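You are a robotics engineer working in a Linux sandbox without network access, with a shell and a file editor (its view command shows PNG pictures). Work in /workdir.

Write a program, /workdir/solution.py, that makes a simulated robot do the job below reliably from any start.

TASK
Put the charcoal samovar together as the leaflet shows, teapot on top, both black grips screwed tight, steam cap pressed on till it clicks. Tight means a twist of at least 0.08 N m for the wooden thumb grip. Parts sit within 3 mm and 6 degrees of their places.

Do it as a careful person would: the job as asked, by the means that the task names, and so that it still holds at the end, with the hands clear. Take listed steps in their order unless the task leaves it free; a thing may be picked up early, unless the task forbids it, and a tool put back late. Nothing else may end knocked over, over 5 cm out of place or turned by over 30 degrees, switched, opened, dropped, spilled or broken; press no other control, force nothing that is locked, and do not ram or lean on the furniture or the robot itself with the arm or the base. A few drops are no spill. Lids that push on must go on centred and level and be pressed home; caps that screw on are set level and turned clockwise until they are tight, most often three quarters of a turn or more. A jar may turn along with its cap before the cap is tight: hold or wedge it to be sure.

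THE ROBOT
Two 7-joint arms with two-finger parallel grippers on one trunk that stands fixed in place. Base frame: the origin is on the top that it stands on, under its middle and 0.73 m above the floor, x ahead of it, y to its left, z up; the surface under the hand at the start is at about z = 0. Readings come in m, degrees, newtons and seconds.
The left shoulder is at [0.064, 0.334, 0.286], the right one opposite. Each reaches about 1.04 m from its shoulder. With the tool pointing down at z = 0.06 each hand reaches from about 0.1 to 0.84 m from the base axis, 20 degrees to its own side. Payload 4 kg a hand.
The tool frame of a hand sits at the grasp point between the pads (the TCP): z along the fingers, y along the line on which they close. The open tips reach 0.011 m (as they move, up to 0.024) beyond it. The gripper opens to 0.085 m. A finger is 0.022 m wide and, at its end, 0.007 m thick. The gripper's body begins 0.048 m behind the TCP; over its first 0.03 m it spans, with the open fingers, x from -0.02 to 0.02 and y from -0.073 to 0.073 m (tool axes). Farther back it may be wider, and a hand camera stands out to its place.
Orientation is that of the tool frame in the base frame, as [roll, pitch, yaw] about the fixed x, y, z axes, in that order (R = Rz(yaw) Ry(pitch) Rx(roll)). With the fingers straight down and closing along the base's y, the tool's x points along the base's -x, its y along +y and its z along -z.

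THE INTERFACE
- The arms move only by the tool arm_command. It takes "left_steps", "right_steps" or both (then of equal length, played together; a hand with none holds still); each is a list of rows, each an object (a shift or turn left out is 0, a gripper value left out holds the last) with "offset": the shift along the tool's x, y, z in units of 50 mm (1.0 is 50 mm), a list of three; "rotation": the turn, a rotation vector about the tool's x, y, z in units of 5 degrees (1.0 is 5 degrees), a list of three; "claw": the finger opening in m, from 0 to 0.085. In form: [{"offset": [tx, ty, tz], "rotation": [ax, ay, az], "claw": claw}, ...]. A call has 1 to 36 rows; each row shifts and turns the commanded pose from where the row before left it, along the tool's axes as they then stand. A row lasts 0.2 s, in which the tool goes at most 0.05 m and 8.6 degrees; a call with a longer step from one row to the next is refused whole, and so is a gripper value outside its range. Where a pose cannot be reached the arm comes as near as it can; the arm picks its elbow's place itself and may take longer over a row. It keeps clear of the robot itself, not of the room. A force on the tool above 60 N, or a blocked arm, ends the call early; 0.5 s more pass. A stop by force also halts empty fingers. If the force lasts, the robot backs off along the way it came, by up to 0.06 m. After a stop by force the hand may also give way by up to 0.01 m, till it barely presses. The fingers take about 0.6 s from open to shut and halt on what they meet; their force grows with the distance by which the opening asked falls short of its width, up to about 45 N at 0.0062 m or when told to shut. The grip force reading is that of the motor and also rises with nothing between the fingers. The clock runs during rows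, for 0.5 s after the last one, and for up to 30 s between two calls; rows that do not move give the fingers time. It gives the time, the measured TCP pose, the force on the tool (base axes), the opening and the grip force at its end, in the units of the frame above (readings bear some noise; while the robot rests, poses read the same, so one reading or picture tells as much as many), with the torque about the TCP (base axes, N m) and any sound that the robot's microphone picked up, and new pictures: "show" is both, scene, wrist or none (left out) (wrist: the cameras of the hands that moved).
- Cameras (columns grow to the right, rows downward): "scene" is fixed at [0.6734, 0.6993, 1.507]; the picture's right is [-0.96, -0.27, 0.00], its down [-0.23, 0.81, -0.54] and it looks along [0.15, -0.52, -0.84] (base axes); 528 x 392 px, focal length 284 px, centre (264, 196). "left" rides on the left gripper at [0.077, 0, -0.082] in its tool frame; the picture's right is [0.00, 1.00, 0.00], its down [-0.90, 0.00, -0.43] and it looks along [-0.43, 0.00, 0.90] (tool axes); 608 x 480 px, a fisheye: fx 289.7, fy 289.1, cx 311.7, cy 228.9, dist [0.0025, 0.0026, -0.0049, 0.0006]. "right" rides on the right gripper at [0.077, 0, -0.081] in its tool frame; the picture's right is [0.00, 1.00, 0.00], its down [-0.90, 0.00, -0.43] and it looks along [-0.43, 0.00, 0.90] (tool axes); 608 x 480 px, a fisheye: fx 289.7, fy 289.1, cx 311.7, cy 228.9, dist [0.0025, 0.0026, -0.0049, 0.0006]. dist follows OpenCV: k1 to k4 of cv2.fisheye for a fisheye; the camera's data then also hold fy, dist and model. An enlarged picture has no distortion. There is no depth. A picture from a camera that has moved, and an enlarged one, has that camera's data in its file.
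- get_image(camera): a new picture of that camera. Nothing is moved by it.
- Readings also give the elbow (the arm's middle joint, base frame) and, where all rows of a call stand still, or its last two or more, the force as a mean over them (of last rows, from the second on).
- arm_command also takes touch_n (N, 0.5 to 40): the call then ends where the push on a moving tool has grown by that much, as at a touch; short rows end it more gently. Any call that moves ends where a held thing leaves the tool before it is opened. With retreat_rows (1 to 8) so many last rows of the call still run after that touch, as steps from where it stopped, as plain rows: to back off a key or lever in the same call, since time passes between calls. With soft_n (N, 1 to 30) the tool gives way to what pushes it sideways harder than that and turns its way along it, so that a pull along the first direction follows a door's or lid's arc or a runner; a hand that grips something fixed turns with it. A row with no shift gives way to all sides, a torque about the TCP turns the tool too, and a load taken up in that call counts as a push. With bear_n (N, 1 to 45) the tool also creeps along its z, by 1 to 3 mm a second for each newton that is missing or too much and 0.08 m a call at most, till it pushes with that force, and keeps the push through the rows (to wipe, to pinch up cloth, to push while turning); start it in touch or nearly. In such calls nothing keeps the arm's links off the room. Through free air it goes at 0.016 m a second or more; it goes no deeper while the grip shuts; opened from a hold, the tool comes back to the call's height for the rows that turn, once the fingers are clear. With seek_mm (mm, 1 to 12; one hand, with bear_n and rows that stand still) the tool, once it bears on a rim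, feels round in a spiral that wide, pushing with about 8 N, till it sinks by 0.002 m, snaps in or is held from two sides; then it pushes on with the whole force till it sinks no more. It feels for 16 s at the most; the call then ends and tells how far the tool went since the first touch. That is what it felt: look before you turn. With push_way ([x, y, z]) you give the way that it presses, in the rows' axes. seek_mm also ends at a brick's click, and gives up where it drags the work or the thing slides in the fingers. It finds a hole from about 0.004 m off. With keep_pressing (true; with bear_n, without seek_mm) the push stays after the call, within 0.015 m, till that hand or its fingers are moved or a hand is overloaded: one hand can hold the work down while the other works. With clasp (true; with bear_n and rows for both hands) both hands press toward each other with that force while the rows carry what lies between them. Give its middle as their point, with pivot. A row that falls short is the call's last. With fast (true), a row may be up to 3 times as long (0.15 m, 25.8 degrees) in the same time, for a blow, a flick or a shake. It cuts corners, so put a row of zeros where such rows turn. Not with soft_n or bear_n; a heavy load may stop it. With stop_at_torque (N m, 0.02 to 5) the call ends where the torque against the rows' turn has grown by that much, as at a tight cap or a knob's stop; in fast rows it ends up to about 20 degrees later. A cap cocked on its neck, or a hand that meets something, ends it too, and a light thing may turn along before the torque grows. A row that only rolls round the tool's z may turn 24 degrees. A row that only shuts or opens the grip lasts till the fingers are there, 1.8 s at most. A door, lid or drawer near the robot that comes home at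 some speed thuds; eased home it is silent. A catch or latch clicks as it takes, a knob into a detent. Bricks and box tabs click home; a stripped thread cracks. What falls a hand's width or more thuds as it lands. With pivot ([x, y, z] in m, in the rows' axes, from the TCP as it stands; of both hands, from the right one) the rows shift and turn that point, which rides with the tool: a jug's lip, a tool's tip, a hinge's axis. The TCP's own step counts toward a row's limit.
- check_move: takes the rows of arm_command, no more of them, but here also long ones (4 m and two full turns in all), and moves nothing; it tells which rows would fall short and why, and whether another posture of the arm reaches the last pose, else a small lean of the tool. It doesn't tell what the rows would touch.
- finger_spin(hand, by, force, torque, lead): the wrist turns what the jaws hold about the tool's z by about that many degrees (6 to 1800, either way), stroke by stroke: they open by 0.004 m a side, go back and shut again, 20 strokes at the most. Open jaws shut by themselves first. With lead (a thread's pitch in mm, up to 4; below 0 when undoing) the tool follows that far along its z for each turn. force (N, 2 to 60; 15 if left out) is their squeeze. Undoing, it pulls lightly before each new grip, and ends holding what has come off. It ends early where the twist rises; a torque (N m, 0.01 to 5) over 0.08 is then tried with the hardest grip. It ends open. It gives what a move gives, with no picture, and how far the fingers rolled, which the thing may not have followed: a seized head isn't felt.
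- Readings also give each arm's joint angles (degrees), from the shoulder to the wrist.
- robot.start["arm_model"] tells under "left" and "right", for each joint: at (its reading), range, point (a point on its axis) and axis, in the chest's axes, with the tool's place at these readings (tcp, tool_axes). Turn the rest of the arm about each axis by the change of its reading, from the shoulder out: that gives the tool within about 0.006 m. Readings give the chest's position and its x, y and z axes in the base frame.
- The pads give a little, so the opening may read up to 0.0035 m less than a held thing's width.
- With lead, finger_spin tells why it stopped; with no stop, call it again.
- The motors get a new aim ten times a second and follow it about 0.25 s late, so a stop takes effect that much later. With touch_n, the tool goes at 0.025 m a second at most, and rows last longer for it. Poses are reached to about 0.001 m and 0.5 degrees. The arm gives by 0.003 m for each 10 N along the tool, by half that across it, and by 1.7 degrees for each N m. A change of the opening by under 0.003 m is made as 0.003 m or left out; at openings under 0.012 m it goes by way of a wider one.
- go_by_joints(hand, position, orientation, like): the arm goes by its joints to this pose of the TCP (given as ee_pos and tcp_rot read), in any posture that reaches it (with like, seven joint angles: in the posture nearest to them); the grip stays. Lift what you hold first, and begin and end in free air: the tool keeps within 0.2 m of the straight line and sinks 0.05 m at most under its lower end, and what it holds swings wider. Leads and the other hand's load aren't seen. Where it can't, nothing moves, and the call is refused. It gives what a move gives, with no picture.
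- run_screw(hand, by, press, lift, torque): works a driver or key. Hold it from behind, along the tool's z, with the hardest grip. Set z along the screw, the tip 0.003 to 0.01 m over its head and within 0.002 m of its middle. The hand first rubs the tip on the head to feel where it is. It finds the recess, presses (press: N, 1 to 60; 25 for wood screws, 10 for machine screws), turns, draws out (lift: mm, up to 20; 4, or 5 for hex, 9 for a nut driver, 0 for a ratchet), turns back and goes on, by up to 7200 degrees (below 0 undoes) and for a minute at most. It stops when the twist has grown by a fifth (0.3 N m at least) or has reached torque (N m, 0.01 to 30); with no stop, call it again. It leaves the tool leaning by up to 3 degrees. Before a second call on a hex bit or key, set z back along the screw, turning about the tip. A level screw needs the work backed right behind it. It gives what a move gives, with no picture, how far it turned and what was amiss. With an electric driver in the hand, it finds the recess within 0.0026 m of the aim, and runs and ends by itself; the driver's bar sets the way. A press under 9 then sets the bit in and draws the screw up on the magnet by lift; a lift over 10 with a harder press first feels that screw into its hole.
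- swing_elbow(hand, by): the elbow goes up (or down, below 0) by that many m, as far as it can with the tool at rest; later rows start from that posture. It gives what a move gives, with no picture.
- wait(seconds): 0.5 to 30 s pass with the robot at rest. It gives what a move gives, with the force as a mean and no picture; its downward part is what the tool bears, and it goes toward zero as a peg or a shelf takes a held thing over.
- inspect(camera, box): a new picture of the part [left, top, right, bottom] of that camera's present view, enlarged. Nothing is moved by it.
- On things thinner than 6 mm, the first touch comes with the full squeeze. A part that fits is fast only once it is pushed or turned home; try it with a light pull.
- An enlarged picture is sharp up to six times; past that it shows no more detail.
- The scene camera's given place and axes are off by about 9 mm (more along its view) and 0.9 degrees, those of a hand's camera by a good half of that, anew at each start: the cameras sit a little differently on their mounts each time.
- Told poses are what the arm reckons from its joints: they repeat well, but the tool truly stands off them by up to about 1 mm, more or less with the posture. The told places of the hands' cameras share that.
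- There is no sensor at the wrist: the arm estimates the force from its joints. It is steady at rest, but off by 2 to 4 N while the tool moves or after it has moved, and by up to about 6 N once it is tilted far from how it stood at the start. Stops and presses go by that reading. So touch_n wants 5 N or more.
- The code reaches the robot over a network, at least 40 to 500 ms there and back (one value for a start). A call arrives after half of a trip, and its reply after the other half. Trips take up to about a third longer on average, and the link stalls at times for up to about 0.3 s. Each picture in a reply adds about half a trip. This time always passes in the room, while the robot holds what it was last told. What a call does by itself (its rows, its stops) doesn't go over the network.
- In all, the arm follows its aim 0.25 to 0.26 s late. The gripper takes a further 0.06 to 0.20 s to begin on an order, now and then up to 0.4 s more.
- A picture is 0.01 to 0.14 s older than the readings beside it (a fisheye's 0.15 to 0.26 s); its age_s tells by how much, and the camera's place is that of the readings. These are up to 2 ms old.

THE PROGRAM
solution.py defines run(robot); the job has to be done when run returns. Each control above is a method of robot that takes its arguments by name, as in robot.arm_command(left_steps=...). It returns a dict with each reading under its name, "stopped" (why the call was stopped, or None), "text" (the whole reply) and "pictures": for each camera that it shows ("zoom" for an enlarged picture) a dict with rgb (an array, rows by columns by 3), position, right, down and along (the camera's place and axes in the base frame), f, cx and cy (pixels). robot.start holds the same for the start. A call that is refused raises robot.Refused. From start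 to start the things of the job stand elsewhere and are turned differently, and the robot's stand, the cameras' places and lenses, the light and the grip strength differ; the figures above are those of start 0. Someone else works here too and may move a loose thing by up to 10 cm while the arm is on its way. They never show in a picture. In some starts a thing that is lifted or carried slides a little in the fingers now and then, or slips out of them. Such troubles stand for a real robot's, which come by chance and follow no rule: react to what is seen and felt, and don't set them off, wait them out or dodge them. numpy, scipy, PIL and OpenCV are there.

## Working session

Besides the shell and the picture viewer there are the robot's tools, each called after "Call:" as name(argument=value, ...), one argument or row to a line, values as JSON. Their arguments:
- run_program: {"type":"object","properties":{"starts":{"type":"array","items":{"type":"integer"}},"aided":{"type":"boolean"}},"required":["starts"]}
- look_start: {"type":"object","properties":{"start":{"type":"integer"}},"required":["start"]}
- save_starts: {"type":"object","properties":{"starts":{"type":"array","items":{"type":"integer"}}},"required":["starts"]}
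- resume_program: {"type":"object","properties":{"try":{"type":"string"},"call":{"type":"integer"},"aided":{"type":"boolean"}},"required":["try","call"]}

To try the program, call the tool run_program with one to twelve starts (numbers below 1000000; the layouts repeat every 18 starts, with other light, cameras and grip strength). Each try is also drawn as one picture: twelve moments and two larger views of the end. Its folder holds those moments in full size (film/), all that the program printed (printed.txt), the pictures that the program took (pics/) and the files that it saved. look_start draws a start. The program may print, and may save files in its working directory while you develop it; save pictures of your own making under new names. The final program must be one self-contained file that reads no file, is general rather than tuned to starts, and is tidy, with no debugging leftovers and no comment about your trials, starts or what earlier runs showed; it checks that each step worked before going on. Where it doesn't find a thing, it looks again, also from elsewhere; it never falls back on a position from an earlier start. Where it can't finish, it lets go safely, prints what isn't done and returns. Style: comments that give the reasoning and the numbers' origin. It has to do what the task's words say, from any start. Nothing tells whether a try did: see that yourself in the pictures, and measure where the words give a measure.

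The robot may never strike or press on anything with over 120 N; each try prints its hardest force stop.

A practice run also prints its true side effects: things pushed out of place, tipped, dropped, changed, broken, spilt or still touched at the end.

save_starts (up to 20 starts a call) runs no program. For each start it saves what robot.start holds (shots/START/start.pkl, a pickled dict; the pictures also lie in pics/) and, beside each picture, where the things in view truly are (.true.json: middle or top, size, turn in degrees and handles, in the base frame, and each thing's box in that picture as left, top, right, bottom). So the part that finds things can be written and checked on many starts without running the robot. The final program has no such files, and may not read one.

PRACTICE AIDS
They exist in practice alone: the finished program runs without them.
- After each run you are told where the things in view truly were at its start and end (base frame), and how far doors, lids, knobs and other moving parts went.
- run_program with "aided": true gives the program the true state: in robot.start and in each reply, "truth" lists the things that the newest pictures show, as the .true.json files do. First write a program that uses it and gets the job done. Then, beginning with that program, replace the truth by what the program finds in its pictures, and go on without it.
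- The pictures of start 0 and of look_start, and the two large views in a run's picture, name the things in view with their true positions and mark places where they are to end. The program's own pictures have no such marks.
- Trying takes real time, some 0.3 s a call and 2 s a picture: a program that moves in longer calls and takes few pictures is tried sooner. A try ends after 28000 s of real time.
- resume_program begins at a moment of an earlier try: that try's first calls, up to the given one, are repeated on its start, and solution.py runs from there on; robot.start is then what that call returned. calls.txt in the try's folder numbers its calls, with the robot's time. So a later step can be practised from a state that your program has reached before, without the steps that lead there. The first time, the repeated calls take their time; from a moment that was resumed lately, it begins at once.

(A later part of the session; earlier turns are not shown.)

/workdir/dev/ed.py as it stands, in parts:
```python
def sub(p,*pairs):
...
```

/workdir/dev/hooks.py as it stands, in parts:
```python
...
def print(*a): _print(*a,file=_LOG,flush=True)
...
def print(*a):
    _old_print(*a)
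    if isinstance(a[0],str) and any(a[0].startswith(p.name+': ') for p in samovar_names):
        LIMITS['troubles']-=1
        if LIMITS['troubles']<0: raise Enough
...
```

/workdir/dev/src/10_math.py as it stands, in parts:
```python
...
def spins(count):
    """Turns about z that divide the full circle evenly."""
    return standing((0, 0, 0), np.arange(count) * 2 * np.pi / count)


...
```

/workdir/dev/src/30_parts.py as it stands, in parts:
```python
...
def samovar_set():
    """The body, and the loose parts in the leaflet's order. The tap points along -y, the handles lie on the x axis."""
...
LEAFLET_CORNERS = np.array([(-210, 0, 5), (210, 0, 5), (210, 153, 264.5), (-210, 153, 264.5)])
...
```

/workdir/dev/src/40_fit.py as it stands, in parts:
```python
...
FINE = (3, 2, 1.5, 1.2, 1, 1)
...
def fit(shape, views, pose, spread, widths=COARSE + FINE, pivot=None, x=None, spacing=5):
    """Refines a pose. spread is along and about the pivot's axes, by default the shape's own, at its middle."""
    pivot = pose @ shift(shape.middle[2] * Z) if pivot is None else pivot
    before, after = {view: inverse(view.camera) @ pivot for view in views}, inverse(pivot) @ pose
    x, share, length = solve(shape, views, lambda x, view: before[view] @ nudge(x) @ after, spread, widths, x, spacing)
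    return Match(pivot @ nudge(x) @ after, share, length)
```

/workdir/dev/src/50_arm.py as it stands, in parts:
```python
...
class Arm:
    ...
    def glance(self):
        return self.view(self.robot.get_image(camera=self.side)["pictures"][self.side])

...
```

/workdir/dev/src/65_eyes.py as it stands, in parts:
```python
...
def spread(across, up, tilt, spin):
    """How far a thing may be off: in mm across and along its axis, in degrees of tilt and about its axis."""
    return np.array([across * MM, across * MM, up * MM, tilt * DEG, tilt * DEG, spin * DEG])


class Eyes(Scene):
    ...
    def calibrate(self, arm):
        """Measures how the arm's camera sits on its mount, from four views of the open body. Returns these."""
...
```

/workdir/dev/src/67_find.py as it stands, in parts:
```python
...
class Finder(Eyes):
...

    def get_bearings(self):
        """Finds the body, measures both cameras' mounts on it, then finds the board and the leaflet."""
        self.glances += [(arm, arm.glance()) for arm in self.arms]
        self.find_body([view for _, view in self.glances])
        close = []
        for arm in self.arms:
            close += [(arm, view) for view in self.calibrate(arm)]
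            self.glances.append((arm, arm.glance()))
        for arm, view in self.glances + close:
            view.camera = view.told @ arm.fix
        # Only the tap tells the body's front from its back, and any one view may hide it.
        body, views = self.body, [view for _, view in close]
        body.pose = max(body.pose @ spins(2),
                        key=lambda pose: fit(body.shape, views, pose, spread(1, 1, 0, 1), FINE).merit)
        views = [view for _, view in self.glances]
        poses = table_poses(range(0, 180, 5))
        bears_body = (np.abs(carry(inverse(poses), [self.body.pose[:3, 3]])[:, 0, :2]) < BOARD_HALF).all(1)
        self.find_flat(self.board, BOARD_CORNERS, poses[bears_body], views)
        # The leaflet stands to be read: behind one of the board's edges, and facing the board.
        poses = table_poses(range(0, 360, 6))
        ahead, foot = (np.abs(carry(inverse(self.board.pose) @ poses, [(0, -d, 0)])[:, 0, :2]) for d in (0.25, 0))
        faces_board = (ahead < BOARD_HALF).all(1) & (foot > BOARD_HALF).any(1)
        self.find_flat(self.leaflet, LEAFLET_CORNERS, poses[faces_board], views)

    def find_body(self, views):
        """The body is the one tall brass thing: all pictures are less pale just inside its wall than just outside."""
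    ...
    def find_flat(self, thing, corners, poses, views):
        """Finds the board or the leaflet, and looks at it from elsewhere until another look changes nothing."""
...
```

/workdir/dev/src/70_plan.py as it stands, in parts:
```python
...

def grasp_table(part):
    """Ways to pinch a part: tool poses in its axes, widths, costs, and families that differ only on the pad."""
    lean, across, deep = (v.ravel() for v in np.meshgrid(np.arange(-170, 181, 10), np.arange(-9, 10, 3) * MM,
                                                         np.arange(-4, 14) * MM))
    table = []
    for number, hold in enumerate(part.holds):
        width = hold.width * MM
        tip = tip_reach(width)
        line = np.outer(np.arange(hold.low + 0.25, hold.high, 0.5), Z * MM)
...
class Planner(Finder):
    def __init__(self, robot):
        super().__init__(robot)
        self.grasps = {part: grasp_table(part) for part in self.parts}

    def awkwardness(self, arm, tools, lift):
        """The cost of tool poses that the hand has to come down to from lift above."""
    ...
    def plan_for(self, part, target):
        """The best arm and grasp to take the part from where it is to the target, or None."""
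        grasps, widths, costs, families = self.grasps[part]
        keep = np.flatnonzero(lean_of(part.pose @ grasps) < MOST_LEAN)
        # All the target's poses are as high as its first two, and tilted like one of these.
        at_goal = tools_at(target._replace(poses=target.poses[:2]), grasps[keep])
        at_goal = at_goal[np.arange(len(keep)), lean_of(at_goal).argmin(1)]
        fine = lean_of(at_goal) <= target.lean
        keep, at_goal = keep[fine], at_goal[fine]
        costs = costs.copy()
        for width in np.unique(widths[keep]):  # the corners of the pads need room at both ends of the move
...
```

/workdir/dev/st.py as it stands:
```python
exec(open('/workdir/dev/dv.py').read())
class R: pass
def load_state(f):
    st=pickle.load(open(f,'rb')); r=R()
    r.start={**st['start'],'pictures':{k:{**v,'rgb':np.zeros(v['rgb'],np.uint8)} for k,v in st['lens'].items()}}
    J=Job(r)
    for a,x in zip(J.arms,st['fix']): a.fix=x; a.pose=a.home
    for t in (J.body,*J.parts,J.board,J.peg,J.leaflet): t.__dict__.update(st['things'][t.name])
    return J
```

Call:
run_program(
  starts=[900,901,902,903,904,905,906,907,908,909,910,911],
)

```text
start 900: the simulator could not run this start; take another

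start 901: the program ran to its end; ended at 1400 s after 587 calls; force stops 0; side effects: none; picture: runs/061_start901/film.png
truly, at the start (base frame, m): charcoal samovar middle [0.404, -0.016, 0.112], turned -127.0 degrees; tap key middle [0.714, -0.054, 0.042], turned -103.0 degrees; ring cover middle [0.573, -0.245, 0.025], turned -143.0 degrees; chimney damper middle [0.627, -0.055, 0.025], turned -20.0 degrees; teapot crown middle [0.6, 0.119, 0.035], turned 171.0 degrees; brewing teapot middle [0.29, 0.169, 0.045], turned 30.0 degrees; leaf infuser middle [0.226, 0.398, 0.025], turned -34.0 degrees; teapot cover middle [0.207, 0.28, 0.027], turned 86.0 degrees; wooden thumb grip middle [0.798, -0.317, 0.025], turned -160.0 degrees; wooden thumb grip middle [0.764, -0.367, 0.025], turned -83.0 degrees; steam cap middle [0.683, -0.287, 0.021], turned 18.0 degrees; samovar board middle [0.494, -0.002, 0.018], turned 132.0 degrees
truly, at the end (base frame, m): charcoal samovar middle [0.404, -0.016, 0.112], turned -127.0 degrees; tap key middle [0.349, 0.026, 0.12], turned -127.0 degrees; ring cover middle [0.43, -0.033, 0.184], turned -127.0 degrees; teapot crown middle [0.43, -0.035, 0.22], turned 164.0 degrees; brewing teapot middle [0.43, -0.034, 0.27], turned -127.0 degrees; leaf infuser middle [0.43, -0.035, 0.285], turned -29.0 degrees; teapot cover middle [0.43, -0.034, 0.311], turned 139.0 degrees; wooden thumb grip middle [0.397, -0.077, 0.196], turned -153.0 degrees; wooden thumb grip middle [0.463, 0.011, 0.196], turned -90.0 degrees; steam cap middle [0.386, 0.0, 0.192], turned 26.0 degrees; samovar leaflet middle [0.439, -0.441, 0.133], turned 133.0 degrees
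right thumb grip: the fingers did not close on it
right thumb grip: it is no longer where it was
The samovar is put together.

start 902: the program ran to its end; ended at 1167 s after 522 calls; force stops 0; side effects: none; picture: runs/061_start902/film.png
truly, at the start (base frame, m): charcoal samovar middle [0.481, -0.018, 0.112], turned -135.0 degrees; tap key middle [0.711, -0.121, 0.042], turned 109.0 degrees; ring cover middle [0.583, -0.26, 0.025], turned -161.0 degrees; chimney damper middle [0.777, -0.362, 0.025], turned 165.0 degrees; teapot crown middle [0.143, 0.205, 0.035], turned -70.0 degrees; brewing teapot middle [0.211, 0.063, 0.045], turned -131.0 degrees; leaf infuser middle [0.302, -0.073, 0.031], turned 59.0 degrees; teapot cover middle [0.417, 0.252, 0.021], turned -149.0 degrees; wooden thumb grip middle [0.747, -0.202, 0.025], turned 49.0 degrees; wooden thumb grip middle [0.672, -0.06, 0.025], turned -69.0 degrees; steam cap middle [0.621, -0.471, 0.009], turned -144.0 degrees; samovar board middle [0.456, -0.039, 0.018], turned 135.0 degrees; samovar leaflet middle [0.378, -0.471, 0.133], turned 145.0 degrees
truly, at the end (base frame, m): charcoal samovar middle [0.481, -0.018, 0.112], turned -135.0 degrees; tap key middle [0.432, 0.031, 0.12], turned -135.0 degrees; ring cover middle [0.503, -0.039, 0.184], turned -135.0 degrees; teapot crown middle [0.504, -0.039, 0.22], turned -70.0 degrees; brewing teapot middle [0.504, -0.039, 0.27], turned -135.0 degrees; leaf infuser middle [0.503, -0.039, 0.285], turned 60.0 degrees; teapot cover middle [0.503, -0.04, 0.311], turned -155.0 degrees; wooden thumb grip middle [0.464, -0.078, 0.196], turned 48.0 degrees; wooden thumb grip middle [0.542, -0.001, 0.196], turned -70.0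 degrees; steam cap middle [0.465, 0.0, 0.192], turned 65.0 degrees; samovar leaflet middle [0.378, -0.471, 0.133], turned 145.0 degrees
steam cap: it is no longer where it was
The samovar is put together.

start 903: the simulator could not run this start; take another

start 904: the simulator could not run this start; take another

start 905: the simulator could not run this start; take another

start 906: the simulator could not run this start; take another

start 907: the program did not end by itself; ended at 86 s after 47 calls; force stops 0; side effects: none; picture: runs/061_start907/film.png
truly, at the start (base frame, m): charcoal samovar middle [0.488, -0.152, 0.112], turned -141.0 degrees; tap key middle [0.658, -0.022, 0.042], turned -120.0 degrees; ring cover middle [0.636, -0.306, 0.025], turned 133.0 degrees; chimney damper middle [0.673, -0.468, 0.025], turned 66.0 degrees; teapot crown middle [0.235, 0.14, 0.035], turned -166.0 degrees; brewing teapot middle [0.315, -0.023, 0.045], turned 155.0 degrees; leaf infuser middle [0.44, 0.216, 0.031], turned -135.0 degrees; teapot cover middle [0.548, 0.053, 0.027], turned 76.0 degrees; wooden thumb grip middle [0.803, -0.21, 0.025], turned 106.0 degrees; wooden thumb grip middle [0.866, -0.277, 0.025], turned 174.0 degrees; steam cap middle [0.723, -0.101, 0.021], turned -95.0 degrees; samovar leaflet middle [0.447, -0.474, 0.133], turned 130.0 degrees; samovar board middle [0.515, -0.097, 0.018], turned 133.0 degrees
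truly, at the end (base frame, m): charcoal samovar middle [0.488, -0.152, 0.112], turned -141.0 degrees; tap key middle [0.658, -0.022, 0.042], turned -120.0 degrees; ring cover middle [0.636, -0.306, 0.025], turned 133.0 degrees; chimney damper middle [0.673, -0.468, 0.025], turned 66.0 degrees; teapot crown middle [0.235, 0.14, 0.035], turned -166.0 degrees; brewing teapot middle [0.315, -0.023, 0.045], turned 155.0 degrees; leaf infuser middle [0.44, 0.216, 0.031], turned -135.0 degrees; teapot cover middle [0.548, 0.053, 0.027], turned 76.0 degrees; wooden thumb grip middle [0.803, -0.21, 0.025], turned 106.0 degrees; wooden thumb grip middle [0.866, -0.277, 0.025], turned 174.0 degrees; steam cap middle [0.723, -0.101, 0.021], turned -95.0 degrees; samovar leaflet middle [0.447, -0.474, 0.133], turned 130.0 degrees

start 908: the simulator could not run this start; take another

start 909: the program ran to its end; ended at 1072 s after 499 calls; force stops 0; side effects: none; picture: runs/061_start909/film.png
truly, at the start (base frame, m): charcoal samovar middle [0.447, -0.096, 0.112], turned -53.0 degrees; tap key middle [0.772, -0.311, 0.042], turned 44.0 degrees; ring cover middle [0.579, -0.285, 0.025], turned 118.0 degrees; chimney damper middle [0.725, -0.132, 0.025], turned -107.0 degrees; teapot crown middle [0.483, 0.186, 0.03], turned -140.0 degrees; brewing teapot middle [0.194, 0.135, 0.045], turned -166.0 degrees; leaf infuser middle [0.298, -0.01, 0.031], turned 63.0 degrees; teapot cover middle [0.228, 0.304, 0.027], turned 139.0 degrees; wooden thumb grip middle [0.849, -0.246, 0.025], turned 0.0 degrees; wooden thumb grip middle [0.71, -0.379, 0.025], turned -103.0 degrees; steam cap middle [0.632, -0.021, 0.021], turned -56.0 degrees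; samovar leaflet middle [0.429, -0.473, 0.133], turned 135.0 degrees; samovar board middle [0.469, -0.053, 0.018], turned 136.0 degrees
truly, at the end (base frame, m): charcoal samovar middle [0.447, -0.095, 0.112], turned -53.0 degrees; tap key middle [0.393, -0.137, 0.12], turned -53.0 degrees; ring cover middle [0.471, -0.077, 0.184], turned -53.0 degrees; teapot crown middle [0.472, -0.077, 0.22], turned -147.0 degrees; brewing teapot middle [0.472, -0.076, 0.27], turned -52.0 degrees; leaf infuser middle [0.472, -0.077, 0.285], turned 54.0 degrees; teapot cover middle [0.472, -0.076, 0.311], turned 132.0 degrees; wooden thumb grip middle [0.504, -0.121, 0.196], turned -22.0 degrees; wooden thumb grip middle [0.438, -0.034, 0.196], turned -80.0 degrees; steam cap middle [0.427, -0.111, 0.192], turned -48.0 degrees; samovar leaflet middle [0.429, -0.473, 0.133], turned 135.0 degrees
chimney damper: it is no longer where it was
The samovar is put together.

start 910: the simulator could not run this start; take another

start 911: the program ran to its end; ended at 1111 s after 509 calls; force stops 0; side effects: none; picture: runs/061_start911/film.png
truly, at the start (base frame, m): charcoal samovar middle [0.476, -0.045, 0.112], turned 131.0 degrees; tap key middle [0.701, -0.183, 0.042], turned 73.0 degrees; ring cover middle [0.572, -0.247, 0.025], turned 134.0 degrees; chimney damper middle [0.766, -0.361, 0.025], turned -1.0 degrees; teapot crown middle [0.28, 0.23, 0.035], turned 126.0 degrees; brewing teapot middle [0.203, 0.161, 0.045], turned 132.0 degrees; leaf infuser middle [0.263, 0.006, 0.031], turned -32.0 degrees; teapot cover middle [0.22, 0.34, 0.027], turned 53.0 degrees; wooden thumb grip middle [0.793, -0.184, 0.025], turned 92.0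 degrees; wooden thumb grip middle [0.649, -0.159, 0.025], turned 165.0 degrees; steam cap middle [0.6, -0.423, 0.021], turned 168.0 degrees; samovar board middle [0.449, -0.04, 0.018], turned 134.0 degrees; samovar leaflet middle [0.403, -0.541, 0.133], turned 127.0 degrees
truly, at the end (base frame, m): charcoal samovar middle [0.476, -0.045, 0.112], turned 131.0 degrees; tap key middle [0.528, 0.0, 0.12], turned 130.0 degrees; ring cover middle [0.452, -0.065, 0.184], turned 130.0 degrees; teapot crown middle [0.453, -0.065, 0.22], turned 121.0 degrees; brewing teapot middle [0.453, -0.064, 0.27], turned 131.0 degrees; leaf infuser middle [0.452, -0.064, 0.285], turned -49.0 degrees; teapot cover middle [0.453, -0.064, 0.311], turned 49.0 degrees; wooden thumb grip middle [0.416, -0.023, 0.196], turned 58.0 degrees; wooden thumb grip middle [0.487, -0.107, 0.196], turned -169.0 degrees; steam cap middle [0.494, -0.029, 0.192], turned 178.0 degrees; samovar leaflet middle [0.403, -0.541, 0.133], turned 127.0 degrees
chimney damper: the right arm was stopped (stopped in row 8 (right hand): the held thing left the tool; the commanded pose is now the measured one)
The samovar is put together.
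```

```bash
cd /workdir; ls -la runs/061_start907 runs/061_start907/pics | head -60; cat runs/061_start907/printed.txt; tail -15 runs/061_start907/calls.txt | cut -c1-260; ls -d runs/061*; free -m; uptime
```

```text
runs/061_start907:
total 1708
drwxr-xr-x   4 agent agent    4096 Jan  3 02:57 .
drwxr-xr-x 142 agent agent    4096 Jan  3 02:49 ..
-rw-r--r--   1 agent agent     961 Jan  1  1970 calls.txt
drwxr-xr-x   2 agent agent    4096 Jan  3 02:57 film
-rw-r--r--   1 agent agent 1604806 Jan  1  1970 film.png
drwxr-xr-x   2 agent agent    4096 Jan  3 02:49 pics
-rw-r--r--   1 agent agent       0 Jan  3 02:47 printed.txt
-rw-r--r--   1 agent agent  120964 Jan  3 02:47 solution.py

runs/061_start907/pics:
total 8840
drwxr-xr-x 2 agent agent   4096 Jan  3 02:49 .
drwxr-xr-x 4 agent agent   4096 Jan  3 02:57 ..
-rw-r--r-- 1 agent agent    272 Jan  1  1970 000_left.json
-rw-r--r-- 1 agent agent 447334 Jan  1  1970 000_left.png
-rw-r--r-- 1 agent agent    271 Jan  1  1970 000_right.json
-rw-r--r-- 1 agent agent 393426 Jan  1  1970 000_right.png
-rw-r--r-- 1 agent agent    197 Jan  1  1970 000_scene.json
-rw-r--r-- 1 agent agent 373114 Jan  1  1970 000_scene.png
-rw-r--r-- 1 agent agent    278 Jan  1  1970 008_left.json
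-rw-r--r-- 1 agent agent 442365 Jan  1  1970 008_left.png
-rw-r--r-- 1 agent agent    278 Jan  1  1970 009_right.json
-rw-r--r-- 1 agent agent 389472 Jan  1  1970 009_right.png
-rw-r--r-- 1 agent agent    202 Jan  1  1970 012_zoom.json
-rw-r--r-- 1 agent agent 455313 Jan  1  1970 012_zoom.png
-rw-r--r-- 1 agent agent    197 Jan  1  1970 019_zoom.json
-rw-r--r-- 1 agent agent 553059 Jan  1  1970 019_zoom.png
-rw-r--r-- 1 agent agent    201 Jan  1  1970 022_zoom.json
-rw-r--r-- 1 agent agent 558137 Jan  1  1970 022_zoom.png
-rw-r--r-- 1 agent agent    277 Jan  1  1970 023_left.json
-rw-r--r-- 1 agent agent 453514 Jan  1  1970 023_left.png
-rw-r--r-- 1 agent agent    199 Jan  1  1970 027_zoom.json
-rw-r--r-- 1 agent agent 549936 Jan  1  1970 027_zoom.png
-rw-r--r-- 1 agent agent    277 Jan  1  1970 028_left.json
-rw-r--r-- 1 agent agent 441326 Jan  1  1970 028_left.png
-rw-r--r-- 1 agent agent    199 Jan  1  1970 031_zoom.json
-rw-r--r-- 1 agent agent 540768 Jan  1  1970 031_zoom.png
-rw-r--r-- 1 agent agent    279 Jan  1  1970 032_left.json
-rw-r--r-- 1 agent agent 447643 Jan  1  1970 032_left.png
-rw-r--r-- 1 agent agent    201 Jan  1  1970 039_zoom.json
-rw-r--r-- 1 agent agent 447945 Jan  1  1970 039_zoom.png
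-rw-r--r-- 1 agent agent    202 Jan  1  1970 042_zoom.json
-rw-r--r-- 1 agent agent 439425 Jan  1  1970 042_zoom.png
-rw-r--r-- 1 agent agent    203 Jan  1  1970 046_zoom.json
-rw-r--r-- 1 agent agent 414438 Jan  1  1970 046_zoom.png
-rw-r--r-- 1 agent agent    197 Jan  1  1970 050_zoom.json
-rw-r--r-- 1 agent agent 430621 Jan  1  1970 050_zoom.png
-rw-r--r-- 1 agent agent    273 Jan  1  1970 051_right.json
-rw-r--r-- 1 agent agent 366150 Jan  1  1970 051_right.png
-rw-r--r-- 1 agent agent    278 Jan  1  1970 055_right.json
-rw-r--r-- 1 agent agent 385825 Jan  1  1970 055_right.png
-rw-r--r-- 1 agent agent    278 Jan  1  1970 059_right.json
-rw-r--r-- 1 agent agent 373064 Jan  1  1970 059_right.png
33 67.1 s arm_command
34 67.2 s inspect
35 67.6 s check_move
36 69.6 s arm_command
37 69.7 s inspect
38 70.2 s check_move
39 74.0 s arm_command
40 74.0 s inspect
41 74.6 s get_image
42 76.5 s check_move
43 79.3 s arm_command
44 79.3 s get_image
45 81.5 s check_move
46 85.5 s arm_command
47 85.6 s get_image
runs/061_start900
runs/061_start901
runs/061_start902
runs/061_start903
runs/061_start904
runs/061_start905
runs/061_start906
runs/061_start907
runs/061_start908
runs/061_start909
runs/061_start910
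runs/061_start911
               total        used        free      shared  buff/cache   available
Mem:            3984         340        3690          13         156        3644
Swap:              0           0           0
 03:50:03 up 1 day, 18:21,  0 users,  load average: 0.04, 0.16, 1.22
```

```bash
cd /workdir && cat runs/061_start907/calls.txt | tr '\n' ';'; echo; for d in runs/061_start9*; do echo "$d $(stat -c '%y' $d/solution.py | cut -c12-19) pics:$(stat -c '%y' $d/pics 2>/dev/null| cut -c12-19) dir:$(stat -c '%y' $d | cut -c12-19) files: $(ls $d | tr '\n' ' ') npics $(ls $d/pics 2>/dev/null | wc -l) printed $(wc -c < $d/printed.txt)"; done; ls -la --time-style=full-iso runs/061_start907/film | head -5; dmesg 2>/dev/null | tail -5
```

```text
1 7.8 s arm_command;2 17.3 s go_by_joints;3 19.4 s arm_command;4 28.2 s go_by_joints;5 28.2 s get_image;6 28.4 s get_image;7 28.7 s check_move;8 31.9 s arm_command;9 32.0 s inspect;10 32.9 s check_move;11 36.1 s arm_command;12 36.2 s check_move;13 42.4 s arm_command;14 42.4 s inspect;15 43.0 s check_move;16 46.7 s arm_command;17 46.8 s inspect;18 46.9 s get_image;19 47.3 s check_move;20 49.3 s arm_command;21 49.3 s inspect;22 49.4 s get_image;23 49.9 s check_move;24 53.7 s arm_command;25 53.8 s inspect;26 54.3 s get_image;27 54.5 s check_move;28 59.1 s arm_command;29 59.2 s check_move;30 62.6 s arm_command;31 62.6 s inspect;32 63.1 s check_move;33 67.1 s arm_command;34 67.2 s inspect;35 67.6 s check_move;36 69.6 s arm_command;37 69.7 s inspect;38 70.2 s check_move;39 74.0 s arm_command;40 74.0 s inspect;41 74.6 s get_image;42 76.5 s check_move;43 79.3 s arm_command;44 79.3 s get_image;45 81.5 s check_move;46 85.5 s arm_command;47 85.6 s get_image;
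runs/061_start900 02:48:32 pics:02:58:03 dir:02:48:32 files: pics printed.txt solution.py  npics 28 printed 0
runs/061_start901 02:48:32 pics:03:44:07 dir:03:45:16 files: calls.txt film film.png pics printed.txt solution.py  npics 336 printed 126
runs/061_start902 02:49:03 pics:03:38:42 dir:03:39:53 files: calls.txt film film.png pics printed.txt solution.py  npics 304 printed 69
runs/061_start903 02:47:59 pics:02:58:03 dir:02:47:59 files: pics printed.txt solution.py  npics 40 printed 0
runs/061_start904 02:48:57 pics:02:58:03 dir:02:48:57 files: pics printed.txt solution.py  npics 20 printed 0
runs/061_start905 02:48:26 pics:02:57:58 dir:02:48:27 files: pics printed.txt solution.py  npics 32 printed 0
runs/061_start906 02:49:01 pics:02:58:01 dir:02:49:02 files: pics printed.txt solution.py  npics 18 printed 0
runs/061_start907 02:47:56 pics:02:49:56 dir:02:57:49 files: calls.txt film film.png pics printed.txt solution.py  npics 40 printed 0
runs/061_start908 02:47:59 pics:02:58:02 dir:02:47:59 files: pics printed.txt solution.py  npics 38 printed 0
runs/061_start909 02:48:28 pics:03:35:18 dir:03:36:04 files: calls.txt film film.png pics printed.txt solution.py  npics 300 printed 74
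runs/061_start910 02:48:59 pics:02:58:03 dir:02:48:59 files: pics printed.txt solution.py  npics 20 printed 0
runs/061_start911 02:47:56 pics:03:35:36 dir:03:36:33 files: calls.txt film film.png pics printed.txt solution.py  npics 302 printed 177
total 3652
drwxr-xr-x 2 agent agent   4096 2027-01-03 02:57:49.429808996 +0000 .
drwxr-xr-x 4 agent agent   4096 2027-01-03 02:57:49.445808996 +0000 ..
-rw-r--r-- 1 agent agent 365461 1970-01-01 00:00:00.000000000 +0000 00_0s.png
-rw-r--r-- 1 agent agent 298507 1970-01-01 00:00:00.000000000 +0000 01_8s.png
```

View /workdir/runs/061_start907/film.png

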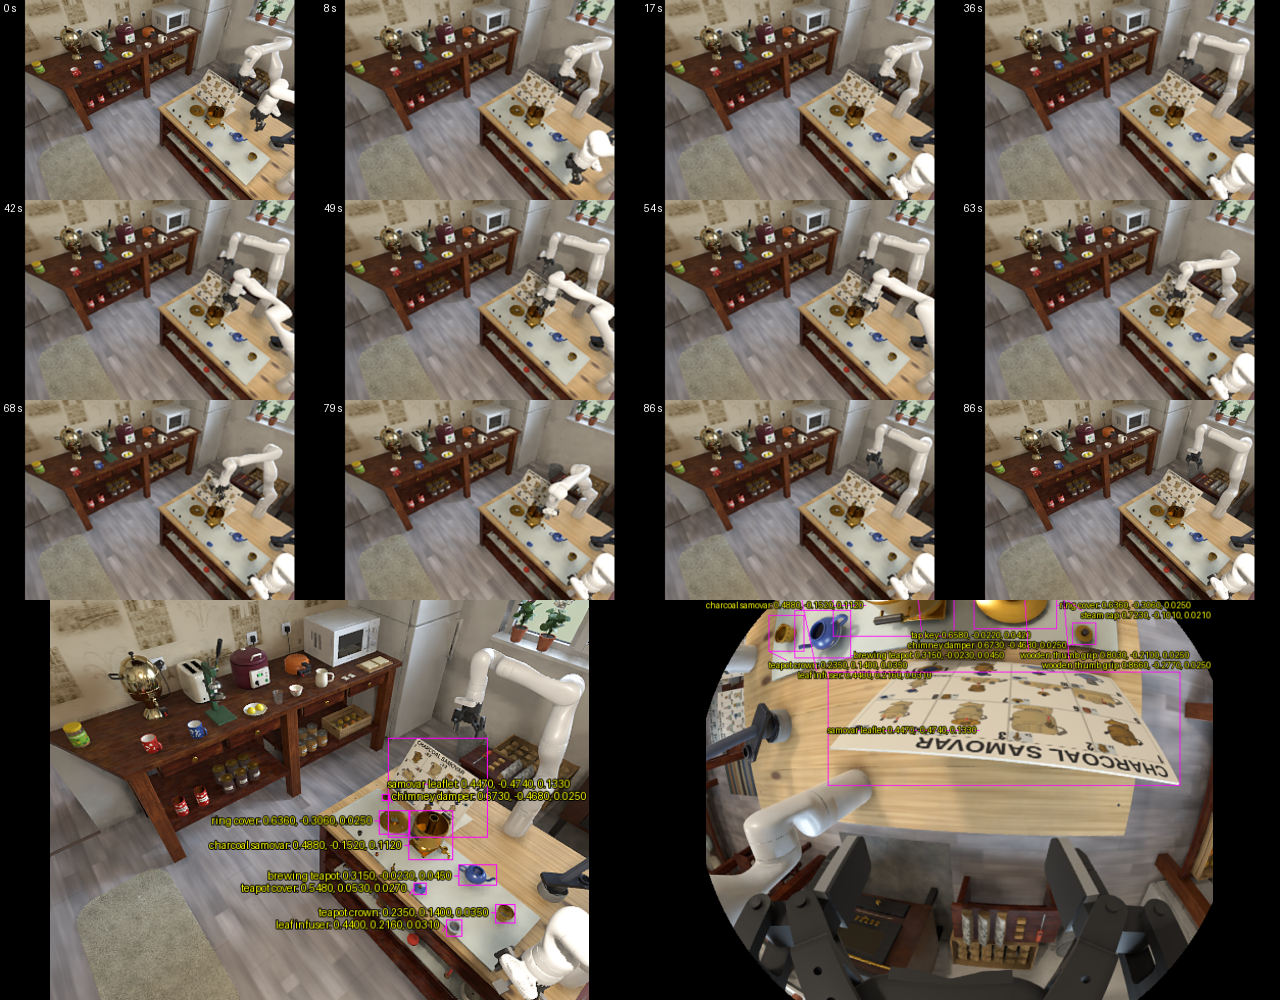

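```bash
cd /workdir && export OMP_NUM_THREADS=1 && python - <<'E'
exec(open('dev/ed.py').read())
sub('70_plan.py',
("def grasp_table(part):","@functools.lru_cache(1)  # a table takes up to 20 MB, so only that of the part in work is kept\ndef grasp_table(part):"),
('''    def __init__(self, robot):
        super().__init__(robot)
        self.grasps = {part: grasp_table(part) for part in self.parts}

''',''),
("= self.grasps[part]","= grasp_table(part)"))
sub('67_find.py',(("    def get_bearings(self):","        views = [view for _, view in self.glances]\n"),
'''    def calibrate_both(self):
        """Measures both cameras' mounts on the body, and which way round that stands."""
        body, close = self.body, []
        for arm in self.arms:
            close += [(arm, view) for view in self.calibrate(arm)]
            self.glances.append((arm, arm.glance()))
        for arm, view in self.glances + close:
            view.camera = view.told @ arm.fix
        # Only the tap tells the body's front from its back, and any one view may hide it.
        views = [view for _, view in close]
        body.pose = max(body.pose @ spins(2),
                        key=lambda pose: fit(body.shape, views, pose, spread(1, 1, 0, 1), FINE).merit)

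    def get_bearings(self):
        """Finds the body, measures the cameras on it, then finds the board and the leaflet."""
        self.glances += [(arm, arm.glance()) for arm in self.arms]
        self.find_body([view for _, view in self.glances])
        self.calibrate_both()
'''),
("        self.find_flat(self.leaflet, LEAFLET_CORNERS, poses[faces_board], views)\n","        self.find_flat(self.leaflet, LEAFLET_CORNERS, poses[faces_board], views)\n        self.glances.clear()\n"))
E
grep -n "\.grasps" dev/src/*.py dev/hooks.py dev/st.py; cat > /tmp/g.py <<'E'
exec(open('/workdir/dev/dv.py').read())
import tracemalloc
for p in samovar_set()[1]:
    tracemalloc.start(); t=time.process_time(); g=grasp_table(p); print(p.name,'%.0f MB  %.1f s peak %.0f'%(sum(a.nbytes for a in g)/2**20,time.process_time()-t,tracemalloc.get_traced_memory()[1]/2**20)); tracemalloc.stop()
E
python /tmp/g.py; timeout 500 python dev/t41.py runs/061_start902 2>&1 | grep -v -E "proposals|identify|vantage"
```

```text
tap key 2 MB  0.6 s peak 52
ring cover 6 MB  0.2 s peak 62
left thumb grip 11 MB  0.1 s peak 52
right thumb grip 11 MB  0.1 s peak 52
steam cap 13 MB  0.1 s peak 49
chimney damper 12 MB  0.3 s peak 61
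teapot crown 13 MB  0.1 s peak 49
brewing teapot 7 MB  2.3 s peak 89
leaf infuser 20 MB  0.2 s peak 63
teapot cover 12 MB  0.2 s peak 61
init (69, 69) 0.05279254
find_body    before 85 (peak 86)  after 99 (peak 149)  cpu 1 ['']
calibrate    before 99 (peak 99)  after 154 (peak 190)  cpu 3 ['']
calibrate    before 154 (peak 154)  after 219 (peak 256)  cpu 5 ['']
find_flat    before 219 (peak 220)  after 220 (peak 220)  cpu 8 ['board']
find_flat    before 220 (peak 220)  after 220 (peak 220)  cpu 11 ['leaflet']
plan         before 164 (peak 164)  after 164 (peak 164)  cpu 57 ['tap key']
examine      before 164 (peak 164)  after 164 (peak 164)  cpu 59 ['']
['samovar body', 'tap key', 'ring cover', 'left thumb grip', 'right thumb grip', 'steam cap', 'chimney damper', 'teapot crown', 'brewing teapot', 'leaf infuser', 'teapot cover', 'peg', 'leaflet', 'post', 'post', 'post'] [503.42 -39.63  12.  ] ax [0. 0. 1.] yaw -134.7
```

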